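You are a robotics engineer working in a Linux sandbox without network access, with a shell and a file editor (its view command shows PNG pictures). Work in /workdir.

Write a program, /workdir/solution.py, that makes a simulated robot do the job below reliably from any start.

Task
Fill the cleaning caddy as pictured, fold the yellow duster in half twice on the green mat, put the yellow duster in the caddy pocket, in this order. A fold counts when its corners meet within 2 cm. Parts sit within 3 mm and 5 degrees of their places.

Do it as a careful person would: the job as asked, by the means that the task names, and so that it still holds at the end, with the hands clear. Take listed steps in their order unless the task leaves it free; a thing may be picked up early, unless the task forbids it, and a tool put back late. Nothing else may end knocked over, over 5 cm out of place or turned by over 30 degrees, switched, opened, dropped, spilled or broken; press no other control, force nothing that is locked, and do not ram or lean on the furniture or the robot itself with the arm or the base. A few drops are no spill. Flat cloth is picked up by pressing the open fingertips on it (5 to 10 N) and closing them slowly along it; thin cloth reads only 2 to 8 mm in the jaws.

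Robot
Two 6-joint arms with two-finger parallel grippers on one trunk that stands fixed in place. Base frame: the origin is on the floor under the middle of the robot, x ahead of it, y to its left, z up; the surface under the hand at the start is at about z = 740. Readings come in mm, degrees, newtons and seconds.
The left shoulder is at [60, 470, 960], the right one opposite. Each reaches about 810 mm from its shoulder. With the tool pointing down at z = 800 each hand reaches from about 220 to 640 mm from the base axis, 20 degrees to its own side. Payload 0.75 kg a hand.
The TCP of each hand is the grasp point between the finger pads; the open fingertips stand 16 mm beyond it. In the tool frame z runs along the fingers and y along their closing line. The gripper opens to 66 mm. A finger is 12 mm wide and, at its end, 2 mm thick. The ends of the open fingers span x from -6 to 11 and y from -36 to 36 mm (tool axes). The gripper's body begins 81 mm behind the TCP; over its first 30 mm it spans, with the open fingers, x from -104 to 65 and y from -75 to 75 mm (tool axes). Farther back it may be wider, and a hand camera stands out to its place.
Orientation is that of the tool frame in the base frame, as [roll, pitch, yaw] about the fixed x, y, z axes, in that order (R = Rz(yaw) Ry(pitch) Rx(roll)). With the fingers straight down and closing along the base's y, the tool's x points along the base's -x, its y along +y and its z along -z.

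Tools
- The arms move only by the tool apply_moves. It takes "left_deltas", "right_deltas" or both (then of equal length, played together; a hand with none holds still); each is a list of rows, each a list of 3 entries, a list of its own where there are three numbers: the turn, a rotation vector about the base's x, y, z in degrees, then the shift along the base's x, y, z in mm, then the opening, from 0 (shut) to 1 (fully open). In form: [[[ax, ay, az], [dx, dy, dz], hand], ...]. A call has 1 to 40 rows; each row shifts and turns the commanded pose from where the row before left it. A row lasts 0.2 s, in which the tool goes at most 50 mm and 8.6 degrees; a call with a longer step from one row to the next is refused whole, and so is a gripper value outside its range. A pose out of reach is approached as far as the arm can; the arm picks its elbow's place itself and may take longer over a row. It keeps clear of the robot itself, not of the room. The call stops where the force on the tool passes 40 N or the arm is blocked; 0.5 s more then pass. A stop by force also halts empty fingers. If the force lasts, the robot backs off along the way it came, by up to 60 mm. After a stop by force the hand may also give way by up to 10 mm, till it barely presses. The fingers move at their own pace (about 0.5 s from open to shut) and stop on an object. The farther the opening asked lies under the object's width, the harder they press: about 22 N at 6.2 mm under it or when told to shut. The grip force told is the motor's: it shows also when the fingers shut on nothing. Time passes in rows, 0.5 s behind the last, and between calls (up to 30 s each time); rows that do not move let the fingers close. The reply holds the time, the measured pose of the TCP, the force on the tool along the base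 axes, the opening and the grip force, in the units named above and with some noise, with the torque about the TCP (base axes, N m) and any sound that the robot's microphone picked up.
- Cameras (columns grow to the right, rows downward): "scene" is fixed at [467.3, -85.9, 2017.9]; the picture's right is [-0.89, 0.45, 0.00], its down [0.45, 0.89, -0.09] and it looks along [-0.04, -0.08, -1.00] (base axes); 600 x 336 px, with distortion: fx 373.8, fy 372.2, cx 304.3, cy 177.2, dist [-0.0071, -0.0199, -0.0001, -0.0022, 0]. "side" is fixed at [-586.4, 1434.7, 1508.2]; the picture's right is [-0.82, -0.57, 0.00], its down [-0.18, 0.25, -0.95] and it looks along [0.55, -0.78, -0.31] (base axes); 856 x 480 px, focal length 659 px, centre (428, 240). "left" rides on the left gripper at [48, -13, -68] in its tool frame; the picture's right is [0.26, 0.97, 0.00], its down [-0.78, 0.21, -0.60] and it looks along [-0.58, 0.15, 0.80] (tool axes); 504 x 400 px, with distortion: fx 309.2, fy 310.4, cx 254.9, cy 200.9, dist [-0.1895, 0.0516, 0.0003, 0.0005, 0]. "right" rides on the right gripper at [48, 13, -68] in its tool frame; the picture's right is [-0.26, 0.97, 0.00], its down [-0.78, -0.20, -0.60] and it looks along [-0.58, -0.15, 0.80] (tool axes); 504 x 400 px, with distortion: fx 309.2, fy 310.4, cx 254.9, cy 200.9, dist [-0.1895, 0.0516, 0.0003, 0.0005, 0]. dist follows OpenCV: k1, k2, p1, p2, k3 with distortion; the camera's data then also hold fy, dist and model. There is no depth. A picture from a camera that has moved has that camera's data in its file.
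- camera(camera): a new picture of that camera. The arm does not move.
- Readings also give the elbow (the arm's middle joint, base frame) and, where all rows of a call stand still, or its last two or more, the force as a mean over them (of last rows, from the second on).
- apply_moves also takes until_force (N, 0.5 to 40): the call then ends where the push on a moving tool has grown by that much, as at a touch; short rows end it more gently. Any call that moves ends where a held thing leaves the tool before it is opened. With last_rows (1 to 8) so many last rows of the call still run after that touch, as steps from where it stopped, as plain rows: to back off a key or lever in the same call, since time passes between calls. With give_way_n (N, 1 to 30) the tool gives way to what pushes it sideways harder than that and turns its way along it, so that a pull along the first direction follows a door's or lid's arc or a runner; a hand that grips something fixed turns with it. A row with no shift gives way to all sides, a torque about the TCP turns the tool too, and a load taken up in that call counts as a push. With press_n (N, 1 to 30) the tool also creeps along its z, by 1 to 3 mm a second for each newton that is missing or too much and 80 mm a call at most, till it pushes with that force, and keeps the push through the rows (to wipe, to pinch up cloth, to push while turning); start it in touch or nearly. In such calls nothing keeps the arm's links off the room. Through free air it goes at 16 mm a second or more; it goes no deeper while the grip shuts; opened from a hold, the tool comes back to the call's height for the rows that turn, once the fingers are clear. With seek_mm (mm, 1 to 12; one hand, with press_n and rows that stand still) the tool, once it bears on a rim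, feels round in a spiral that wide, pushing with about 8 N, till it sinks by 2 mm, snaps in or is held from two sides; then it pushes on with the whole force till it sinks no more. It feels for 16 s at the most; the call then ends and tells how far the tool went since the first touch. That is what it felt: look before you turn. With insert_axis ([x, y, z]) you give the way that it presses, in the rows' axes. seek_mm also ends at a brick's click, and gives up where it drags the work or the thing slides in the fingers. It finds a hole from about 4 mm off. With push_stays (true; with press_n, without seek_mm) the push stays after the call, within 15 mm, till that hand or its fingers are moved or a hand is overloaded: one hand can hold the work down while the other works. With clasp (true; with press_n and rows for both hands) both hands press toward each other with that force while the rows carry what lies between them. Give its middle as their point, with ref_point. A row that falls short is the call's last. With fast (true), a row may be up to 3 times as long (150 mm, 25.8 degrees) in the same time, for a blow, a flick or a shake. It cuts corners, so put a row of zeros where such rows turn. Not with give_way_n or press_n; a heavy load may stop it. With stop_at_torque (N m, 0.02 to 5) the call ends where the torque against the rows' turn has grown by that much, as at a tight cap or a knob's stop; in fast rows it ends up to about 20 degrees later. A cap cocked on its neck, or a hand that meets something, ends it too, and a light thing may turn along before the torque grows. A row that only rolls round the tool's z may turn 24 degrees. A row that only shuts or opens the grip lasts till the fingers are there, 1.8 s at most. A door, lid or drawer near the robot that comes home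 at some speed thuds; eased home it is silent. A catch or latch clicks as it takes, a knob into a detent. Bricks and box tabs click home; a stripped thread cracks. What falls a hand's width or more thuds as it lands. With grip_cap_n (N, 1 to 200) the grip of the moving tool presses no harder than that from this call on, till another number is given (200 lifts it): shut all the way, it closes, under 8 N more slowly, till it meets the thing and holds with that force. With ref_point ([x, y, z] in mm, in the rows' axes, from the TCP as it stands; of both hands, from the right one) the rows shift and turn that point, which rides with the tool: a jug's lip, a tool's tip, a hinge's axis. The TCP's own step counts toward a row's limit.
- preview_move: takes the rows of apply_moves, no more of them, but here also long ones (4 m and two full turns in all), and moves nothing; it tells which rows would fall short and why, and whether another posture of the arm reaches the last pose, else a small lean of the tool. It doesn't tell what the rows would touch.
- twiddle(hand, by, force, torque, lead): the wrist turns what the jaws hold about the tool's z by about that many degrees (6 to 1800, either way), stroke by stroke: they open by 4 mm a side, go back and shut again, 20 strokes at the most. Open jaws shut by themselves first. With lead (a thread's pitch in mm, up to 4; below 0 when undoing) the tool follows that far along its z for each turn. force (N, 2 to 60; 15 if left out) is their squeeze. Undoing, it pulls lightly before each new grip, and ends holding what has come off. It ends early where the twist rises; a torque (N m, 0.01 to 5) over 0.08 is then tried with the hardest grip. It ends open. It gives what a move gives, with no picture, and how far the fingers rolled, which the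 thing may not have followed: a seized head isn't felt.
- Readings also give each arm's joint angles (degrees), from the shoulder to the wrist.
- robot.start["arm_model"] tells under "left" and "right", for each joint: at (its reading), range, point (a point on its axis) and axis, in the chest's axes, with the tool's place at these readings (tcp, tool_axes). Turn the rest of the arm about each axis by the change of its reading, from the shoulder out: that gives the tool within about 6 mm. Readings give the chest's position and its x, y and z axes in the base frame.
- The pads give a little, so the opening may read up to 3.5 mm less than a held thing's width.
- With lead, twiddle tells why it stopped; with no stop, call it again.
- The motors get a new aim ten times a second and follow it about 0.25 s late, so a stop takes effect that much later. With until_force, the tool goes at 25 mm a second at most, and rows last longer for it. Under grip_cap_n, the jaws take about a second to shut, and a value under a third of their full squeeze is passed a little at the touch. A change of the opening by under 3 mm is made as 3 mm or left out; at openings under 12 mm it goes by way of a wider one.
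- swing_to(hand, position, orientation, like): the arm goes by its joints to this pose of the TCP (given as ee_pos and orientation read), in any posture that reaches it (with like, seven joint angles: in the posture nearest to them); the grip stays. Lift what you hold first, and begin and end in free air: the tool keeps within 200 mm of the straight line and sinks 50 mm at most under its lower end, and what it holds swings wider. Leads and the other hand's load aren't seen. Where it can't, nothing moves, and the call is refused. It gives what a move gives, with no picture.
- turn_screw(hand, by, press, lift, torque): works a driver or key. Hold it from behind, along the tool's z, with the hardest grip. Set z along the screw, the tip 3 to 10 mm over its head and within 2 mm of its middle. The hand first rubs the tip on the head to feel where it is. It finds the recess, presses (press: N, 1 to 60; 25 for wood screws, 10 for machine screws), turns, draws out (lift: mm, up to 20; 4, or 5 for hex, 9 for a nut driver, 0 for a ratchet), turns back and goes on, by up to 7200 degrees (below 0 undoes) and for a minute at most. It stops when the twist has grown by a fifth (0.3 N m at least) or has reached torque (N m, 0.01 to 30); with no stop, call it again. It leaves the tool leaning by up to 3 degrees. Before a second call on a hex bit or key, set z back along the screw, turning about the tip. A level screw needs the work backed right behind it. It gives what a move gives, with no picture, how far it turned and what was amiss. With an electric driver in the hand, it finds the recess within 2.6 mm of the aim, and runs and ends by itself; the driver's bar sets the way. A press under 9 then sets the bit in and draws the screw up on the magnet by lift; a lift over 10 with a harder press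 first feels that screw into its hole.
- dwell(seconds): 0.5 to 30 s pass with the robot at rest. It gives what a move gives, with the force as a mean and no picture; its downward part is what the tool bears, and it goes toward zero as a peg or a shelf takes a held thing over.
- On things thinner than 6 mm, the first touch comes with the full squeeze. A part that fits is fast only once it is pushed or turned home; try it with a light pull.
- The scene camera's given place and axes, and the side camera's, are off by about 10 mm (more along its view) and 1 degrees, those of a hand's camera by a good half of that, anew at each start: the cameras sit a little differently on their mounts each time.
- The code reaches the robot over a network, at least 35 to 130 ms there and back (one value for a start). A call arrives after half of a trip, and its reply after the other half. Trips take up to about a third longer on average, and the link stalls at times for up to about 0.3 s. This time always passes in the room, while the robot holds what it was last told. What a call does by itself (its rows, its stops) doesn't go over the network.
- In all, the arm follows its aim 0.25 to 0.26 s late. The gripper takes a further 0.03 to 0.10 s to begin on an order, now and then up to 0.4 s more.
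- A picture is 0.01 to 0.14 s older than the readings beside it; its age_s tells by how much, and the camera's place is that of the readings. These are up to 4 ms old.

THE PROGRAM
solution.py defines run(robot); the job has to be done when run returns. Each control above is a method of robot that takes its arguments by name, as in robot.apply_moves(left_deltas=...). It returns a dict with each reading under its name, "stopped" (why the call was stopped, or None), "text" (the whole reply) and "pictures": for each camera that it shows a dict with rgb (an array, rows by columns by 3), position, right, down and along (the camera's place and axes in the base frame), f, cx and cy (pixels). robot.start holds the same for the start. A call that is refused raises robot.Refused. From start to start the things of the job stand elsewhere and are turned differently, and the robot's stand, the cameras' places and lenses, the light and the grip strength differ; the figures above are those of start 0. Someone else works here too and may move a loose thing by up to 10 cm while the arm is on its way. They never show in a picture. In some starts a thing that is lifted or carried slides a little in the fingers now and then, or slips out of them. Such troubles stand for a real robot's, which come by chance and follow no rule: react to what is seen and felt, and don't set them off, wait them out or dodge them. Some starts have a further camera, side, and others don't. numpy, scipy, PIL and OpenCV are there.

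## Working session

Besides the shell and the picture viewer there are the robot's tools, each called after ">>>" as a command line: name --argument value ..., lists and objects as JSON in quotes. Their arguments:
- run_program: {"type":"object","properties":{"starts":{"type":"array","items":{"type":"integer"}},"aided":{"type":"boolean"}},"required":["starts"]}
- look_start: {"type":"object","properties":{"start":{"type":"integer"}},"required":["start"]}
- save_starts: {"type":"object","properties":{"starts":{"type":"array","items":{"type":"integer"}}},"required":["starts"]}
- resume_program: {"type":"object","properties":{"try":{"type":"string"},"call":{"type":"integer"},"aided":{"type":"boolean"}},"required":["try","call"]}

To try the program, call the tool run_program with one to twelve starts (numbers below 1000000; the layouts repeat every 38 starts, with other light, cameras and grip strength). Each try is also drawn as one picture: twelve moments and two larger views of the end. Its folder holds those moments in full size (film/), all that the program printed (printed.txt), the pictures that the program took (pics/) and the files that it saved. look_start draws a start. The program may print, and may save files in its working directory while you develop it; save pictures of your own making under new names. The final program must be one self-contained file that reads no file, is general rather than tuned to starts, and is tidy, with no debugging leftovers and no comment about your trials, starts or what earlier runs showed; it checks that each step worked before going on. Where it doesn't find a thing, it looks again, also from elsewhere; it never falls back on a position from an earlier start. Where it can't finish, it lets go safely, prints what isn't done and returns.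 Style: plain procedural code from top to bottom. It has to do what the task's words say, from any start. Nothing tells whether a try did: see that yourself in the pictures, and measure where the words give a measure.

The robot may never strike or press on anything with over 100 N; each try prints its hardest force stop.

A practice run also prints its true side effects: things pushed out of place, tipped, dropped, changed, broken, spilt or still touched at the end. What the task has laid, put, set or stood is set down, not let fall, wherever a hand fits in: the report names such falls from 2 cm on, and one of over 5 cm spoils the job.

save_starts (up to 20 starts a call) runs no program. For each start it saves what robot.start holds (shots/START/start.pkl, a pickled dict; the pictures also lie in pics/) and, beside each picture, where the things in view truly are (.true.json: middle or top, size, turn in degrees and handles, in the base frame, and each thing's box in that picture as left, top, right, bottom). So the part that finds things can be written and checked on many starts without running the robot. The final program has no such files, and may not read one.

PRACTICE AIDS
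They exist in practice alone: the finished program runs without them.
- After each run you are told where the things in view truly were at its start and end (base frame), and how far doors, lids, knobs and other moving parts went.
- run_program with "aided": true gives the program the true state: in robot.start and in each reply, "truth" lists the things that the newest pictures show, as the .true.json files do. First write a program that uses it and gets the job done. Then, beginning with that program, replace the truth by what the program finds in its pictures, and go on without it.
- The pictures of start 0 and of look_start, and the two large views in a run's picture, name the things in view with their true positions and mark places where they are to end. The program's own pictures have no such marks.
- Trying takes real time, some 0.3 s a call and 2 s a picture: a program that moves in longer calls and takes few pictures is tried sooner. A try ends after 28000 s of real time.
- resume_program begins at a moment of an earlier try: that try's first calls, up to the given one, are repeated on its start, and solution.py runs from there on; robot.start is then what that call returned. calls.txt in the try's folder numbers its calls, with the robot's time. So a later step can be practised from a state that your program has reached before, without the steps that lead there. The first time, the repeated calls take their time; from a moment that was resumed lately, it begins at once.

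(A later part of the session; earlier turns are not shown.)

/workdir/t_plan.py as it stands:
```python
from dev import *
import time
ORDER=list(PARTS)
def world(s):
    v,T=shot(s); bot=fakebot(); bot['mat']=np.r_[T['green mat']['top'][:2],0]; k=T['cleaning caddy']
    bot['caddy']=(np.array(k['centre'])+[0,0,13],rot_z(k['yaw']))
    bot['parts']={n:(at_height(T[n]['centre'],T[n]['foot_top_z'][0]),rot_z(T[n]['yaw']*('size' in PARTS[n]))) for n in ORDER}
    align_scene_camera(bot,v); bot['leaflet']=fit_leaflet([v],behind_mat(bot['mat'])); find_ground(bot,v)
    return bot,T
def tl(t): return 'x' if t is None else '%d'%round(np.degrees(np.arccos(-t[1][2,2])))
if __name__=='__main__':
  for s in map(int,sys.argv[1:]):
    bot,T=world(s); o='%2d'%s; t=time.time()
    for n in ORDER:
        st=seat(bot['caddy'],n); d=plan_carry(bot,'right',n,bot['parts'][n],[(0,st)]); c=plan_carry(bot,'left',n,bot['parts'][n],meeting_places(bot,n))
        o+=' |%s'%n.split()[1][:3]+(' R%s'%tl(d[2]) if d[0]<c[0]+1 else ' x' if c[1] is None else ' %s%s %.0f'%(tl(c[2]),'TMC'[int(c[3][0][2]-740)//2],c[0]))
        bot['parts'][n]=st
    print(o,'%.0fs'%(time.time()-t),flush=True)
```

```bash
cd /workdir && ls && wc -l src/*.py solution.py && cat src/p9_cloth.py
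```

```text
__pycache__
an2.py
b1.py
b2.py
b3.py
b4.py
build.sh
cad.py
cadgeo.pkl
dev.py
e1.py
e10.py
e11.py
e12.py
e13.py
e14.py
e15.py
e16.py
e17.py
e2.py
e3.py
e4.py
e5.py
e6.py
e7.py
e8.py
e9.py
ed.py
errfit.py
head.py
kin.py
mkhold.py
mont.py
pics
plot.py
poses0.pkl
poses41.pkl
poses49.pkl
poses66.pkl
poses97.pkl
runs
sheet.py
shots
solution.py
src
src_bak_ctx6
start0
t1.py
t_31.py
t_b.py
t_bl.py
t_bx.py
t_c.py
t_cad.py
t_cad2.py
t_cal.py
t_cal2.py
t_cl.py
t_col.py
t_col2.py
t_ctl.py
t_d.py
t_dr.py
t_drift.py
t_dry.py
t_e.py
t_ev.py
t_f.py
t_far.py
t_g.py
t_hand.py
t_hold.py
t_hv.py
t_k.py
t_lead.py
t_leaf.py
t_ls.py
t_m.py
t_model.py
t_off.py
t_part.py
t_plan.py
t_prof.py
t_prof2.py
t_prof3.py
t_q.py
t_r.py
t_reach.py
t_s.py
t_tip.py
t_tr.py
t_two.py
t_two2.py
t_v.py
t_x.py
t_z.py
v
vis.py
x_cloth.py
   347 src/p1_base.py
   131 src/p2_calib.py
   138 src/p3_room.py
   269 src/p4_parts.py
    81 src/p5_caddy.py
   123 src/p6_plan.py
   184 src/p7_find.py
   363 src/p8_handle.py
   205 src/p9_cloth.py
   126 src/x_log.py
  2026 solution.py
  3993 total


# ---------------------------------------------------------------- handling the duster

JOINT_GIVE = np.array([.45, .28, .2, .2, .1, .2])  # degrees for each N m
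PRESS, PINCH_GAP = 6.5, 40.
DUSTER_HALF = 141.


def is_cloth(rgb):
    red, blue = ratios(rgb)
    return (red > .97) & (blue < .47) & (rgb[..., 0] > 60)


def duster_outline(views, middle, reach, z):
    """Points along the outline of the duster, as pictures show it on a level."""
    grid = ground(middle[:2] - reach, middle[:2] + reach, 1., z)
    votes = np.zeros(grid.shape[:2], np.float32)
    for view in views:
        pixels = project(view, grid)
        rgb = sample(view['rgb'], pixels)
        votes += (sample(unhidden(view), pixels) > .9) * np.where((rgb[..., 0] - rgb[..., 2] > .42 * np.percentile(rgb[..., 0], 95)) & is_cloth(rgb), 1, -2)
    mask = cv2.morphologyEx(np.uint8(votes > 0), cv2.MORPH_CLOSE, np.ones((15, 15)))
    contours = cv2.findContours(cv2.morphologyEx(mask, cv2.MORPH_OPEN, np.ones((3, 3))), cv2.RETR_EXTERNAL, cv2.CHAIN_APPROX_NONE)[0]
    contour = max(contours, key=cv2.contourArea)
    return grid[contour[:, 0, 1], contour[:, 0, 0]]


def corners_of(outline):
    """The near left, near right, far right and far left corners of an outline."""
    angle = wrap(cv2.minAreaRect(np.float32(outline[:, :2]))[2], 90)
    reaches = [outline @ rot_z(angle + diagonal)[:, 0] for diagonal in (135, 225, 315, 45)]
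    return np.array([outline[reach > reach.max() - 1.5].mean(0) for reach in reaches])


def fingertip(R):
    """The middle between the fingertips' lowest points, in the tool frame."""
    return np.multiply.outer(2.5 + 6 * np.clip(-4 * R[..., 2, 0], -1, 1), [1, 0, 0]) + [0, 0, 16]


def tip_of(bot, hand):
    p, R = pose(bot, hand)
    return p + R @ fingertip(R)


def pose_at(station):
    """The tool's pose at a station: the fingertips' point, the heading along which they close, the lean that way, tilt and roll."""
    towards, lean, tilt, roll = station.T[3:]
    R = rot_z(towards) @ rot_y(lean) @ tool_frame(-90, tilt, roll)
    return station[..., :3] - np.einsum('...ij,...j', R, fingertip(R)), R


def courses(hand, ways):
    """Costs and stations, cheapest first, of taking a hand through these (point, heading, lean, leeway) with one tilt and roll."""
    holds = np.array([(tilt, roll) for roll in (0, 180) for tilt in range(-54, 55, 3)])
    total, stations, rolls = np.abs(holds[:, 0]) / 10, [], []
    for point, towards, lean, leeway in ways:
        changes = np.arange(-leeway, leeway + 1, 5)
        options = np.array([[(*point, towards, lean + change, *hold) for change in changes] for hold in holds])
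        q = inverse(hand, *pose_at(options.reshape(-1, 7))).reshape(len(holds), -1, 6)
        room = np.minimum(q - JOINT_LOW, JOINT_HIGH - q).min(-1)
        costs = np.abs(changes) / 15 + 20 / np.maximum(room, 1) + (q[..., 5] / 120) ** 2 + (q[..., 3] / 70) ** 2
        costs[room < 3] = np.inf
        best = np.arange(len(holds)), costs.argmin(1)
        total += costs[best] / len(ways)
        stations.append(options[best])
        rolls.append(q[best][:, 5])
    total[np.abs(np.diff(rolls, axis=0)).max(0) > 150] = np.inf
    return [(total[i], np.array(stations)[:, i]) for i in np.argsort(total) if total[i] < np.inf]


def room_between(left, right):
    """How far apart the two hands stay at their stations."""
    left, right = ([p + np.concatenate([finger_points(40), BODY[hand]]) @ R.T for p, R in zip(*pose_at(stations))]
                   for hand, stations in zip(HANDS, (left, right)))
    return min(cKDTree(a).query(b)[0].min() for a, b in zip(left, right))


def plan_stations(bot, ways, gap):
    """The cost of taking one or both hands along their ways, clear of things and of each other, and the stations for it."""
    solids, options = obstacles(bot), {hand: courses(hand, ways[hand]) for hand in ways}

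    @cache
    def tightness(hand, i):
        poses = enumerate(zip(*pose_at(options[hand][i][1])))
        free = min(clearance(hand, p + 12 * UP, R, 15 if k else gap, solids) for k, (p, R) in poses)
        return 10 / free if free > 3 else np.inf

    best = (np.inf, None)
    for choice in sorted(product(*(range(len(found)) for found in options.values())),
                         key=lambda choice: sum(options[hand][i][0] for hand, i in zip(ways, choice))):
        total = sum(options[hand][i][0] for hand, i in zip(ways, choice))
        if total >= best[0]:
            break
        plan = {hand: options[hand][i][1] for hand, i in zip(ways, choice)}
        total += sum(tightness(hand, i) for hand, i in zip(ways, choice))
        if len(plan) == 2 and total < best[0]:
            room = room_between(plan['left'], plan['right'])
            total += max(0, 60 - room) / 15 if room > 25 else np.inf
        if total < best[0]:
            best = (total, plan)
    return best


def lead(bot, plan, part=slice(None), pace=8.):
    """Lead one or both hands, in step, along a rounded line through a part of their stations."""
    stations = np.stack([plan[hand][part] for hand in plan], 1)
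    for _ in range(3):
        cuts = np.stack([.75 * stations[:-1] + .25 * stations[1:], .25 * stations[:-1] + .75 * stations[1:]], 1)
        stations = np.concatenate([stations[:1], *cuts, stations[-1:]])
    lengths = np.r_[0, np.cumsum(norm(np.diff(stations[..., :4], axis=0)).max(1))]
    along = np.r_[steps(int(lengths[-1] / pace) + 1), 1, 1] * lengths[-1]
    follow(bot, {hand: inverse(hand, *pose_at(np.array([np.interp(along, lengths, column) for column in stations[:, i].T]).T))
                 for i, hand in enumerate(plan)})


def pressing_aim(bot, hand, p, R, force):
    """The command with which a hand at this pose bears straight down with a force."""
    q = reading_for(hand, p, R, bot[hand]['errors'])
    heights = [compose(forward(hand, q + step), (fingertip(R), R))[0][2] for step in np.vstack([np.eye(6), np.zeros(6)]) / 100]
    torques = force * np.degrees(heights[6] - np.array(heights[:6])) / 10
    leads = friction_leads(q)
    return q + np.where(np.arange(6) == 1, leads[1], leads.mean(0)) + JOINT_GIVE * torques


def pinch(bot, tools, gap, drift=0, force=PRESS):
    """Press the open fingertips on the cloth at these poses and close them, while the hand drifts so far."""
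    for hand, (p, R) in tools.items():
        travel(bot, hand, raised(hand, p, R, p[2] + 40), obstacles(bot), gap=gap)
    follow(bot, {hand: line(hand, pose(bot, hand), (p + 5 * UP, R), 8) for hand, (p, R) in tools.items()})
    for hand, (p, R) in tools.items():
        settle(bot, hand, p + 5 * UP, R, 1.5)
    openings = np.r_[[gap] * 6, np.linspace(gap, 14, 8)[1:], [0] * 4]
    forces = force * np.r_[0, .3, .6, [1] * 12, .4, 0]
    for _ in range(4):
        aims = {hand: [pressing_aim(bot, hand, p + drift * (1 - opening / gap), R, force) for opening, force in zip(openings, forces)]
                for hand, (p, R) in tools.items()}
        try:
            return play(bot, aims, {hand: openings / FULL_OPENING for hand in tools})
        except Trouble as trouble:
            say('pinch stopped', trouble)  # DEV
            if 'left the tool' not in str(trouble):
                raise
        openings = np.minimum(openings, min(bot[hand]['gap'] for hand in tools))


def draping(end, towards, lean):
    """The ways of a hand that trails hanging cloth along a heading and lays it down, till it is over a point."""
    return [(end - rot_z(towards)[:, 0] * back + up * UP, towards, 15 + (lean - 15) * share, 30)
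            for back, up, share in ((196, 142, 0), (176, 120, 0), (112, 104, 0), (52, 60, .6), (12, 14, 1), (0, 11, 1))]


def release(bot, hands, away):
    follow(bot, {hand: [joints(bot, hand)] * 2 for hand in hands}, {hand: [.25, .4] for hand in hands})
    poses = {hand: pose(bot, hand) for hand in hands}
    follow(bot, {hand: line(hand, (p, R), raised(hand, p + 15 * away, R, p[2] + 70), 8) for hand, (p, R) in poses.items()})


def see_duster(bot, z):
    """The duster's outline, its corners, and the directions away from the robot and to the left along its edges."""
    park(bot, HANDS, obstacles(bot))
    outline = duster_outline([look(bot, 'scene')], bot['mat'], 260, z)
    corners = corners_of(outline)
    left = unit(corners[0] - corners[1] + corners[3] - corners[2])
    return outline, corners, np.cross(left, UP), left


def edge_point(outline, near, inward, inset):
    """The point so far inside an outline, on the line through a point near its edge."""
    beside = outline[np.abs((outline - near) @ np.cross(UP, inward)) < 6]
    return near + inward * (np.min((beside - near) @ inward) + inset)


def halve(bot, points, across, crease, towards):
    """Pinch the duster at two points, lift it till it hangs doubled, and lay it down with its crease at a place."""
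    middle = (points['left'] + points['right']) / 2
    ways = {hand: [(p, across, 0, 0), (p + 125 * UP, across, 0, 30)]
            + draping(crease + rot_z(towards - across) @ at_height(p - middle, 0), towards, 25) for hand, p in points.items()}
    cost, plan = plan_stations(bot, ways, PINCH_GAP)
    if not plan:
        raise Trouble('the duster lies out of the reach of both hands')
    say('plan %.1f' % cost, *[plan[h][-1, 4:] for h in HANDS])  # DEV
    pinch(bot, {hand: pose_at(plan[hand][0]) for hand in HANDS}, PINCH_GAP)
    say('gaps', *[bot[h]['gap'] for h in HANDS])  # DEV
    lead(bot, plan, slice(3), 9)
    say('H', (true_corners(bot)[:, 2] - 742).round().astype(int))  # DEV
    lead(bot, plan, slice(2, None), 7)
    release(bot, HANDS, rot_z(towards)[:, 0])


def fold_once(bot):
    """Fold the duster so that its far half, whose edge bulges, lies underneath and shows as a lip."""
    outline, corners, away, left = see_duster(bot, CLOTH_TOP)
    points = {hand: corners.mean(0) - SENSE[hand] * left * (DUSTER_HALF - 9) for hand in HANDS}
    x, y, _ = bot['mat']
    halve(bot, points, heading(away), np.array([max(435, x - 25), np.clip(-80, y - 45, y + 35), MAT_TOP]), -15)


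def fold_again(bot):
    """Fold the doubled duster: one hand pinches both layers at the lip, the other one the crease."""
    outline, corners, away, left = see_duster(bot, MAT_TOP + 3)
    lip = edge_point(outline, (corners[0] + corners[1]) / 2, away, 5)
    points = {'left': at_height(lip, MAT_TOP + 2), 'right': at_height(edge_point(outline, lip, -away, 8), MAT_TOP + 4)}
    x, y, _ = bot['mat']
    halve(bot, points, heading(left), np.array([max(410, x - 25), np.clip(-100, y - 65, y + 110), MAT_TOP]), 20)
```

```bash
cd /workdir && cat src/x_cloth.py; cat src/e17.py 2>/dev/null || cat e17.py; cat build.sh; cat src/x_log.py
```

```text
def experiment(bot):
    k = STARTS.index(START)
    say('cfg', k % 2, (50, 40)[k // 2 % 2])
    folds(bot)
    transfer(bot, k % 2, (50, 40)[k // 2 % 2])
#!/bin/bash
# build.sh eN.py : experiment build;  build.sh : final build
cd /workdir
if [ -n "$1" ]; then cat src/p*.py src/x_log.py "$@" > solution.py; else cat src/p*.py > solution.py; fi
python3 -m py_compile solution.py && wc -l solution.py


# ---- development harness (not part of the final program)
import pickle, traceback, time
LOG = []
TRUTH = {}
np.set_printoptions(precision=1, suppress=True, linewidth=200)


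class Spy:
    def __init__(self, robot):
        self.robot, self.start, self.Refused, self.clock, self.n = robot, robot.start, robot.Refused, 0, 0
        TRUTH.update({t['name']: t for t in robot.start.get('truth', [])})

    def __getattr__(self, name):
        def call(**kw):
            r = getattr(self.robot, name)(**kw)
            self.n += 1
            for t in r.get('truth', []):
                o = TRUTH.get(t['name'])
                if o and 'centre' in t and t['name'] in (*PARTS, 'cleaning caddy', 'yellow duster') and BOT and t['name'] not in TAG[0]:
                    if norm(np.subtract(t['centre'], o['centre'])) > 4:
                        say('!! MOVED', t['name'], o['centre'], t['centre'], t.get('tilt'), 'during', name, TAG[0])
            TRUTH.update({t['name']: t for t in r.get('truth', [])})
            self.clock = r.get('clock', self.clock)
            e = dict(call=name, n=self.n, kw=kw, reply={k: v for k, v in r.items() if k != 'text'}, clock=self.clock, tag=TAG[0])
            if BOT:
                e['bot'] = {h: {k: np.copy(v) for k, v in BOT[0][h].items() if k in ('aim', 'errors', 'gap', 'lead')} for h in HANDS}
                e['mat'] = BOT[0].get('mat')
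                e['state'] = pickle.dumps({k: v for k, v in BOT[0].items() if k not in ('robot', 'ground')})
            LOG.append(e)
            return r
        return call


TAG, BOT, OFFSET = [''], [], [0]
import os
START = int(os.getcwd().split('start')[-1].split('_')[0]) if 'start' in os.getcwd() else -1


def say(*a):
    with open('say.txt', 'a') as f:
        print('[%d %.0fs]' % (BOT[0]['robot'].n, BOT[0]['robot'].clock), *a, file=f)


def run(robot):
    bot = wake(Spy(robot))
    BOT.append(bot)
    try:
        experiment(bot)
    except Exception:
        say(traceback.format_exc())
        print(traceback.format_exc()[-400:])
    finally:
        pickle.dump({k: v for k, v in bot.items() if k != 'robot'}, open('bot.pkl', 'wb'))
        pickle.dump(LOG, open('log.pkl', 'wb'))


def truth_off(bot, name, p):
    if name not in TRUTH or 'green mat' not in TRUTH:
        return ''
    c = at_height(bot['mat'], 0) + rot_z(bot['mat'][2]) @ (np.array(TRUTH[name]['centre'], float) - at_height(TRUTH['green mat']['top'], 0))
    return 'TRUTH %s tilt %s' % (np.round((p - c)[:2], 1), TRUTH[name].get('tilt'))


def truth_of(name):
    t = TRUTH.get(name)
    return t and (t['centre'], t.get('tilt'), 'caddy', TRUTH['cleaning caddy']['centre'])


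def load_state(bot, run, call):
    entry = [e for e in pickle.load(open(f'/workdir/runs/{run}/log.pkl', 'rb')) if e['n'] == call][0]
    old = pickle.load(open(f'/workdir/runs/{run}/bot.pkl', 'rb'))
    bot.update(pickle.loads(entry['state']))
    if 'ground' in old:
        bot['ground'] = old['ground']
    note_readings(bot, bot['robot'].start)
    bot['robot'].n = call


def cal_point(bot, c):
    return at_height(bot['mat'], 0) + rot_z(bot['mat'][2]) @ (np.array(c, float) - at_height(TRUTH['green mat']['top'], 0))


def true_corners(bot):
    return np.array([cal_point(bot, c) for c in TRUTH['yellow duster']['own_corners']])


def quick_bearings(bot):
    """calibration (cached by start number); parts and caddy from the truth"""
    import glob
    bot.update({'leaflet': behind_mat(np.array([400., 0, 0])), 'parts': {}, 'filled': [], 'last seen': {}})
    park(bot, HANDS, unexplored(bot))
    scene = look(bot, 'scene')
    old = [pickle.load(open(f, 'rb')) for f in sorted(glob.glob(f'/workdir/runs/*_start{START}/bot.pkl')) if f.split('/')[3] >= '015']
    old = [o for o in old if 'ground' in o]
    if old:
        for k in ('mat', 'gains', 'scene', 'leaflet', 'ground'):
            bot[k] = old[0][k]
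        for h in HANDS:
            bot[h]['errors'] = old[0][h]['errors']
    else:
        bot['mat'] = find_mat([scene])
        bot['leaflet'], views = behind_mat(bot['mat']), []
        TAG[0] = 'mat'
        for hand in HANDS:
            target = at_height(bot['mat'], MAT_TOP) + [-30, -SENSE[hand] * 50, 0]
            for p, R in most_varied(hand, viewpoints(hand, target, (300, 460), unexplored(bot), .75), 10):
                views.append(look_from(bot, hand, p, R, unexplored(bot)))
            park(bot, [hand], unexplored(bot))
        balance_colours(bot, views + [scene])
        calibrate(bot, views, bot['mat'])
        align_scene_camera(bot, scene)
        find_ground(bot, scene)
        bot['leaflet'] = fit_leaflet(views + [scene], fit_leaflet([scene], behind_mat(bot['mat'])))
    k = TRUTH['cleaning caddy']
    bot['caddy'] = (cal_point(bot, k['centre']) + [0, 0, 13], rot_z(k['yaw'] + bot['mat'][2]))
    bot['parts'] = {n: (at_height(cal_point(bot, TRUTH[n]['centre']), TRUTH[n]['foot_top_z'][0]), rot_z(TRUTH[n]['yaw'] * ('size' in PARTS[n])))
                    for n in PARTS if n in TRUTH}


def tell(bot, what):
    C = true_corners(bot)
    f = lambda a: '(' + ' '.join('%.0f' % x for x in a) + ')'
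    say(what, *[f(c) for c in C], 'top %.0f open %.2f' % (TRUTH['yellow duster']['top_z'], TRUTH['yellow duster']['lies_open']),
        *[h[0] + f(tip_of(bot, h)) + ' g%.1f F%.0f' % (bot[h]['gap'], bot[h]['force'][2]) for h in HANDS if tip_of(bot, h)[2] < 950])cat: src/x_cloth.py: No such file or directory
```

```bash
cd /workdir && cat x_cloth.py; cat t_s.py; cat t_dry.py; cat src/p1_base.py
```

```text
STARTS = [25, 63, 101, 139, 6, 44, 82, 120, 24, 62, 100, 138]


def result(bot, label, towards=0):
    T = true_corners(bot)
    D = (T - T[1]) @ rot_z(towards)
    say(label, D[:, 0].round().astype(int), D[:, 1].round().astype(int), 'max %.0f' % max(norm(a - b) for a in T for b in T), 'top %.0f' % TRUTH['yellow duster']['top_z'])


def folds(bot):
    quick_bearings(bot)
    bot['parts'] = {n: seat(bot['caddy'], n) for n in PARTS}
    TAG[0] = 'yellow duster 1'
    fold_once(bot)
    T = true_corners(bot)
    say('R1', ((T[3] - T[0]) @ rot_z(-15))[:2].round(), ((T[2] - T[1]) @ rot_z(-15))[:2].round())
    fold_again(bot)
    result(bot, 'R2', 20)
    TAG[0] = 'yellow duster 3'


def transfer(bot, hang, gap, out=14, drop=6, force=7):
    outline, C, away, left = see_duster(bot, MAT_TOP + 8)
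    inspect(bot, 'right', C.mean(0), facing('right', C.mean(0)), 250, obstacles(bot))
    inward = unit(np.cross(UP, C[2] - C[1]))
    a = at_height(edge_point(outline, (C[1] + C[2]) / 2, inward, gap / 2 - out), MAT_TOP + drop / 2)
    held, bite = a + inward * gap / 2, gap - out + 4
    pocket = bot['caddy'][0] + bot['caddy'][1] @ POCKET
    towards = wrap(heading(bot['caddy'][1][:, 0]) + 90, 90) - 90
    d = rot_z(towards)[:, 0]
    end = pocket + d * (70 - bite + 10)
    ways = [(a, heading(-inward), np.degrees(drop / gap), 0)]
    if hang:
        L = 141 - bite
        ways += [(held - inward * 20 + (L + 25) * UP, heading(-inward), 10, 30)]
        ways += [(pocket + d * s + up * UP, towards, 15, 30) for s, up in ((-150, L + 25), (-120, L - 5), (-60, L - 10), (-10, 60))]
    else:
        mid = at_height(pocket - d * 190, MAT_TOP + 35)
        ways += [(held - inward * 25 + 25 * UP, heading(-inward), 15, 20), (mid, towards, 25, 30), (pocket - d * 100 + 45 * UP, towards, 25, 30), (pocket - d * 20 + 40 * UP, towards, 25, 30)]
    ways += [(end - d * 12 + 16 * UP, towards, 15, 30), (end + 12 * UP, towards, 15, 30)]
    cost, plan = plan_stations(bot, {'right': ways}, gap)
    say('plan3', round(cost, 1), plan['right'][:, 4].astype(int), plan['right'][0, 5:])
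    pinch(bot, {'right': pose_at(plan['right'][0])}, gap, inward * gap / 2, force)
    say('gaps', bot['right']['gap'])
    result(bot, 'C3', heading(-inward) + 90)
    look(bot, 'right')
    plan['right'][0, :3] = held
    lead(bot, plan, slice(4))
    look(bot, 'right')
    lead(bot, plan, slice(3, None))
    release(bot, ['right'], d)
    result(bot, 'R3', towards + 90)
    say('in', ((true_corners(bot) - pocket) @ rot_z(towards)).mean(0).round())
    inspect(bot, 'right', pocket, facing('right', pocket), 260, obstacles(bot))
import sys,re
run=sys.argv[1]; keys=sys.argv[2].split(',')
for s in sys.argv[3:]:
    o=s+':'
    for l in open(f'runs/{run}_start{s}/say.txt'):
        m=re.match(r'\[\d+ \d+s\] (\S+) (.*)',l)
        if m and m[1] in keys:
            t=re.sub(r' +',' ',m[2]).replace('. ',' ').replace('.]',']').replace('[ ','[')
            o+=('\n   ' if len(t)>60 else ' | ')+m[1]+' '+t
    print(o)
"""dry run of the cloth plans on layouts, with ideal outlines"""
from t_plan import world
import time,sys
exec(open('solution.py').read())
say=lambda *a:print(*a,end=' | ') if a[0].startswith('plan') else None
def rect(c,t,hx,hy,z):
    s=np.linspace(-1,1,150); o=np.ones(150)
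    P=np.concatenate([np.c_[s*hx,o*hy],np.c_[s*hx,-o*hy],np.c_[o*hx,s*hy],np.c_[-o*hx,s*hy]])
    return at_height(c,z)+np.c_[P,0*P[:,0]]@rot_z(t).T
_halve=halve
def halve(bot,points,across,crease,towards):
    _halve(bot,points,across,crease,towards)
    first=towards<0
    STATE[0]=rect(crease-rot_z(towards)[:,0]*(58 if first else 62),towards,71 if first else 68,138 if first else 68,745)
    reach=np.abs((STATE[0]-at_height(bot['mat'],0))[:,:2]).max(0)-MAT_HALF; print('over',reach.round(),end=' | ')
duster_outline=lambda *a:STATE[0]
park=look=pinch=lead=release=inspect=result=quick_bearings=lambda *a,**k:None
true_corners=lambda b:np.zeros((4,3))
for s in map(int,sys.argv[1:]):
    bot,T=world(s); t=time.time()
    C=np.array(T['yellow duster']['own_corners'],float); STATE=[rect(C.mean(0),heading(C[3]-C[0]),138,138,744)]
    print(s,bot['mat'][:2],end=' ')
    try:
        folds(bot); transfer(bot,0,50); transfer(bot,1,50)
    except Exception as e: print('fail',repr(e))
    print('   %.0fs'%(time.time()-t))
"""Fill the cleaning caddy, fold the duster twice and lay it in the caddy's pocket.

Lengths are in mm and angles in degrees. A pose is a position and a rotation matrix in the base frame.
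"""
from functools import cache
from itertools import product

import cv2
import numpy as np
from scipy.spatial import cKDTree
from scipy.spatial.transform import Rotation

# ---------------------------------------------------------------- the robot

HANDS = ('left', 'right')
SHOULDER = {'left': np.array([60., 470., 960.]), 'right': np.array([60., -470., 960.])}
SENSE = {'left': -1, 'right': 1}
UPPER_ARM, FOREARM, WRIST_TO_TCP = np.array([59.55, 0., 300.]), 300., 199.7
JOINT_LOW = np.array([-150., -45., 22., -100., 6., -168.])
JOINT_HIGH = np.array([150., 71.5, 165., 100., 120., 168.])
CAMERA_AT = {'left': np.array([47.3, -12.6, -67.]), 'right': np.array([47.5, 12.6, -68.6])}
CAMERA_TURN = {'left': [-31.155, -23.985, 72.43], 'right': [-25.677, -33.36, 100.8]}
FULL_OPENING = 66.
# The likely size of an arm's errors: its joints (6), its camera's place and turn (3 + 3), its foot's place and lean (3 + 2).
ERROR_SPREAD = np.array([1., .4, .4, 2.5, 1.5, 2.5, 4, 4, 4, .35, .35, .1, 3.5, 3.5, 1.2, .3, .3])
UP = np.array([0., 0., 1.])
TABLE = 740.


class Trouble(Exception):
    """A step did not work."""


# ---------------------------------------------------------------- geometry

def rot_z(angle):
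    c, s = np.cos(np.radians(angle)), np.sin(np.radians(angle))
    return np.array([[c, s, 0 * c], [-s, c, 0 * c], [0 * c, 0 * c, 0 * c + 1]]).T


def rot_y(angle):
    c, s = np.cos(np.radians(angle)), np.sin(np.radians(angle))
    return np.array([[c, 0 * c, -s], [0 * c, 0 * c + 1, 0 * c], [s, 0 * c, c]]).T


def turn(vector):
    return Rotation.from_rotvec(vector, degrees=True).as_matrix()


def turn_of(R):
    return Rotation.from_matrix(R).as_rotvec(degrees=True)


def norm(v):
    return np.sqrt(np.einsum('...i,...i', v, v))


def unit(v):
    return v / np.maximum(norm(v), 1e-9)[..., None]


def heading(v):
    return np.degrees(np.arctan2(v[1], v[0]))


def wrap(angle, period=360.):
    return (angle + period / 2) % period - period / 2


def at_height(p, z):
    return np.array([p[0], p[1], z])


def compose(outer, inner):
    return outer[0] + outer[1] @ inner[0], outer[1] @ inner[1]


def invert(frame):
    return -frame[0] @ frame[1], frame[1].T


def refine(misfit, x, prior, spread, tolerance, noise):
    """One Gauss-Newton step on x; misfits well beyond the tolerance count for little."""
    now = misfit(x)
    slopes = np.array([(misfit(x + step) - now) * 1e3 for step in np.diag(spread) / 1e3]).reshape(len(x), -1)
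    weighted = slopes / (1 + (now / tolerance) ** 2) / noise ** 2
    return x - spread * np.linalg.solve(weighted @ slopes.T + np.eye(len(x)), weighted @ now + (x - prior) / spread)


def tool_frame(towards, tilt=0., roll=0.):
    """Fingers down, leaning by tilt to point towards a heading; with no roll they close across that heading."""
    return rot_z(towards) @ rot_y(180 - tilt) @ rot_z(roll)


def forward(hand, q):
    """The tool's pose at these joint angles."""
    s = SENSE[hand]
    R = rot_z(s * q[0]) @ rot_y(q[1])
    p = SHOULDER[hand] + R @ UPPER_ARM
    R = R @ rot_y(q[2])
    p = p + R[:, 2] * FOREARM
    R = R @ rot_z(s * q[3]) @ rot_y(q[4]) @ rot_z(s * q[5])
    return p + R[:, 2] * WRIST_TO_TCP, R


def inverse(hand, p, R):
    """The joint angles, elbow up, for a pose or a list of poses; the arm is stretched towards a pose out of reach."""
    s = SENSE[hand]
    x, y, z = (p - R[..., 2] * WRIST_TO_TCP - SHOULDER[hand]).T
    upper, crank = norm(UPPER_ARM), np.arctan2(UPPER_ARM[0], UPPER_ARM[2])
    bend = np.arccos(np.clip((x * x + y * y + z * z - upper ** 2 - FOREARM ** 2) / (2 * upper * FOREARM), -1, 1))
    lean = np.arctan2(np.hypot(x, y), z) - np.arctan2(FOREARM * np.sin(bend), upper + FOREARM * np.cos(bend))
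    M = (np.swapaxes(R, -1, -2) @ rot_z(heading((x, y))) @ rot_y(np.degrees(lean + bend))).T
    return np.degrees([s * np.arctan2(y, x), lean - crank, bend + crank, s * np.arctan2(M[1, 2], M[0, 2]),
                       np.arccos(np.clip(M[2, 2], -1, 1)), s * np.arctan2(M[2, 1], -M[2, 0])]).T


def joint_room(hand, p, R):
    """By how many degrees the joints stay inside their comfortable range at this pose; below 0 if they don't."""
    q = inverse(hand, p, R)
    return np.minimum(q - JOINT_LOW, JOINT_HIGH - q).min(-1)


# ---------------------------------------------------------------- moving

def note_readings(bot, reply):
    for hand in HANDS:
        R = Rotation.from_euler('xyz', reply[hand + '_orientation'], degrees=True).as_matrix()
        bot[hand].update(read=inverse(hand, np.array(reply[hand + '_ee_pos']), R), gap=reply[hand + '_opening'],
                         squeeze=reply[hand + '_grip_force'], force=np.array(reply[hand + '_wrist_force']))
    bot['stopped'] = reply['stopped']


def wake(robot):
    """The program's picture of the robot: for each arm its readings, its last command and its calibration."""
    bot = {'robot': robot, 'gains': {}}
    for hand in HANDS:
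        bot[hand] = {'errors': 0 * ERROR_SPREAD, 'grip': 1., 'holds': None, 'load': (), 'width': 0.}
    note_readings(bot, robot.start)
    for hand in HANDS:
        anchor(bot, hand)
    return bot


def friction_leads(q):
    """How far each joint's command leads its reading while it turns backward and forward; the shoulder's load adds to it."""
    upper, fore, tool = np.sin(np.radians([q[1] + 11, q[1] + q[2], q[1] + q[2] + q[4]]))
    return np.array([[-.14, -.35 - 1.35 * upper - .7 * fore - .15 * tool, -.8, -.1, -.2, -.15],
                     [.14, -.05 - .35 * upper - .1 * tool, -.1, .1, .22, .15]])


def anchor(bot, hand):
    """Rows only shift the command, so set it outright, to where the hand is now."""
    arm = bot[hand]
    arm['aim'] = arm['read'] + friction_leads(arm['read']).mean(0)
    p, R = forward(hand, arm['aim'])
    angles = Rotation.from_matrix(R).as_euler('xyz', degrees=True)
    try:
        note_readings(bot, bot['robot'].swing_to(hand=hand, position=p.tolist(), orientation=angles.tolist(),
                                                 like=np.insert(arm['read'], 2, 0).tolist()))
    except bot['robot'].Refused:
        arm['aim'] = arm['read']


def true_pose(hand, read, errors):
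    p, R = forward(hand, read + errors[:6])
    lean = turn([*errors[15:], 0])
    return SHOULDER[hand] + errors[12:15] + lean @ (p - SHOULDER[hand]), lean @ R


def reading_for(hand, p, R, errors):
    lean = turn([*errors[15:], 0])
    return inverse(hand, SHOULDER[hand] + (p - SHOULDER[hand] - errors[12:15]) @ lean, lean.T @ R) - errors[:6]


def pose(bot, hand):
    return true_pose(hand, bot[hand]['read'], bot[hand]['errors'])


def joints(bot, hand):
    """The joint angles that would put a faultless arm's tool where this one's is."""
    return inverse(hand, *pose(bot, hand))


def steps(count):
    """Fractions of a way that start and end gently."""
    t = np.arange(1, count + 1) / count
    return t - .6 * np.sin(2 * np.pi * t) / (2 * np.pi)


def line(hand, start, end, pace=25.):
    """Joint angles, one set a row, along the straight way between two poses."""
    (p, R), (p_end, R_end) = start, end
    spin = turn_of(R_end @ R.T)
    count = int(max(1, np.ceil(max(norm(p_end - p) / pace, norm(spin) / 5))))
    return [inverse(hand, p + (p_end - p) * t, turn(spin * t) @ R) for t in steps(count)]


def arc(hand, q, q_end, pace=28.):
    """Joint angles, one set a row, turning all joints evenly."""
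    poses = [forward(hand, q + (q_end - q) * t) for t in np.linspace(0, 1, 7)]
    length = sum(norm(b[0] - a[0]) for a, b in zip(poses, poses[1:]))
    angle = sum(norm(turn_of(b[1] @ a[1].T)) for a, b in zip(poses, poses[1:]))
    return [q + (q_end - q) * t for t in steps(int(max(1, np.ceil(max(length / pace, angle / 12)))))]


def aims_for(hand, arm, path):
    """The commands that make the soft, sticking joints follow a path."""
    at, aim, aims = arm['read'].copy(), arm['aim'].copy(), []
    for q in path:
        wanted = reading_for(hand, *forward(hand, q), arm['errors'])
        moves, leads = np.abs(wanted - at) > .04, friction_leads(wanted)
        aim[moves] = (wanted + np.where(wanted > at, leads[1], leads[0]))[moves]
        at[moves] = wanted[moves]
        aims.append(aim.copy())
    return aims


def row_between(hand, q, q_next, grip):
    (p, R), (p_next, R_next) = forward(hand, q), forward(hand, q_next)
    return [turn_of(R_next @ R.T).tolist(), (p_next - p).tolist(), float(grip)]


def astray(arm):
    """Whether an arm's joints are farther from their command than friction and a touch explain."""
    lead, leads = arm['aim'] - arm['read'], friction_leads(arm['read'])
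    return np.max(np.maximum(lead - leads[1], leads[0] - lead) / [1, 1, 1, 2, 2, 2]) > 3


def play(bot, aims, grips=None):
    """Send lists of commanded joint angles, and of openings, to one or both arms."""
    count = max(len(a) for a in aims.values())
    rows, last = {hand: [] for hand in aims}, {hand: bot[hand]['aim'] for hand in aims}
    for i in range(count):
        goal = {hand: aims[hand][min(i, len(aims[hand]) - 1)] for hand in aims}
        whole = [row_between(hand, last[hand], goal[hand], 0) for hand in aims]
        parts = int(max(1, np.ceil(max(max(norm(spin) / 8, norm(shift) / 46) for spin, shift, _ in whole))))
        for hand in aims:
            if grips and hand in grips:
                bot[hand]['grip'] = grips[hand][min(i, len(grips[hand]) - 1)]
            between = np.linspace(last[hand], goal[hand], parts + 1)
            rows[hand] += [row_between(hand, a, b, bot[hand]['grip']) for a, b in zip(between, between[1:])]
        last = goal
    for hand in aims:
        bot[hand]['aim'] = last[hand]
    for first in range(0, len(rows[hand]), 40):
        deltas = {hand + '_deltas': rows[hand][first:first + 40] for hand in aims}
        note_readings(bot, bot['robot'].apply_moves(**deltas))
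        if bot['stopped']:
            break
    reason = bot['stopped'] or any(astray(bot[hand]) for hand in aims) and 'an arm fell short of its goal'
    if reason:
        for hand in aims:
            anchor(bot, hand)
        raise Trouble(reason)


def follow(bot, paths, grips=None):
    """Lead one or both arms along paths of joint angles."""
    play(bot, {hand: aims_for(hand, bot[hand], paths[hand]) for hand in paths}, grips)


def move(bot, hand, p, R, pace=25.):
    follow(bot, {hand: line(hand, pose(bot, hand), (p, R), pace)})


def settle(bot, hand, p, R, within, tries=3):
    """Nudge the joints until the tool is truly at this pose."""
    arm = bot[hand]
    for _ in range(tries):
        if norm(pose(bot, hand)[0] - p) < within:
            return
        off = reading_for(hand, p, R, arm['errors']) - arm['read']
        lead, leads = arm['aim'] - arm['read'], friction_leads(arm['read'])
        lead = np.where(off > 0, np.maximum(lead, leads[1] - .1), np.minimum(lead, leads[0] + .1))
        play(bot, {hand: [np.where(np.abs(off) > [.05, .05, .08, .12, .12, .3], arm['read'] + off + lead, arm['aim'])]})


def set_grip(bot, hand, gap, rows=1):
    grips = np.linspace(bot[hand]['grip'], np.clip(gap / FULL_OPENING, 0, 1), rows + 1)[1:]
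    play(bot, {hand: [bot[hand]['aim']] * rows}, {hand: grips})


# ---------------------------------------------------------------- seeing

def camera_pose(hand, read, errors):
    p, R = true_pose(hand, read, errors)
    return p + R @ (CAMERA_AT[hand] + errors[6:9]), R @ turn(errors[9:12]) @ turn(CAMERA_TURN[hand])


def place_camera(view, errors):
    p, R = true_pose(view['camera'], view['read'], errors)
    view['p'], view['R'] = camera_pose(view['camera'], view['read'], errors)
    view['mount'] = ((view['p'] - p) @ R, R.T @ view['R'])


def view_of(bot, camera, picture):
    axes = np.array([picture['right'], picture['down'], picture['along']], float).T
    rgb = cv2.GaussianBlur(picture['rgb'].astype(np.float32), (0, 0), .7) * bot['gains'].get(camera, 1)
    view = {'camera': camera, 'rgb': rgb,
            'p': np.array(picture['position'], float), 'R': Rotation.from_matrix(axes).as_matrix(),
            'f': np.array([picture['f'], picture.get('fy', picture['f'])]),
            'c': np.array([picture['cx'], picture['cy']]), 'dist': np.array(picture.get('dist', np.zeros(5)), float)}
    if camera in HANDS:
        R = view['R'] @ turn(CAMERA_TURN[camera]).T
        view['read'] = inverse(camera, view['p'] - R @ CAMERA_AT[camera], R)
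        view['gap'] = bot[camera]['gap']
        place_camera(view, bot[camera]['errors'])
    elif camera in bot:
        view['p'], view['R'] = bot[camera]
    return view


def look(bot, camera):
    return view_of(bot, camera, bot['robot'].camera(camera=camera)['pictures'][camera])


def project(view, points):
    """Pixels of points in the base frame; points far outside the view land far outside the picture."""
    local = (points - view['p']) @ view['R']
    x, y = (local[..., i] / np.maximum(local[..., 2], 1e-3) for i in (0, 1))
    r2 = np.minimum(x * x + y * y, 2.5)
    k1, k2, p1, p2, k3 = view['dist']
    gain = 1 + r2 * (k1 + r2 * (k2 + r2 * k3))
    bent = np.stack([x * gain + 2 * p1 * x * y + p2 * (r2 + 2 * x * x),
                     y * gain + 2 * p2 * x * y + p1 * (r2 + 2 * y * y)], -1)
    return np.clip(bent * view['f'] + view['c'], -1e4, 1e4)


def rays(view, pixels):
    """Directions of pixels in the camera's axes."""
    K = np.array([[view['f'][0], 0, view['c'][0]], [0, view['f'][1], view['c'][1]], [0, 0, 1]])
    flat = cv2.undistortPointsIter(np.asarray(pixels, float).reshape(-1, 1, 2), K, view['dist'], None, None,
                                   (cv2.TERM_CRITERIA_COUNT, 20, 0))[:, 0]
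    return np.c_[flat, np.ones(len(flat))]


def on_level(p, directions, z):
    return p + directions * ((z - p[2]) / np.minimum(directions[..., 2], -1e-3))[..., None]


def sample(image, pixels, outside=0.):
    """Values of an image at pixels of any shape."""
    flat = pixels.reshape(-1, 2).astype(np.float32)
    padded = np.concatenate([flat, np.zeros((-len(flat) % 1024, 2), np.float32)]).reshape(-1, 1024, 2)
    values = cv2.remap(image, padded, None, cv2.INTER_LINEAR, borderValue=(outside,) * 4)
    return values.reshape((-1,) + image.shape[2:])[:len(flat)].reshape(pixels.shape[:-1] + image.shape[2:])
```

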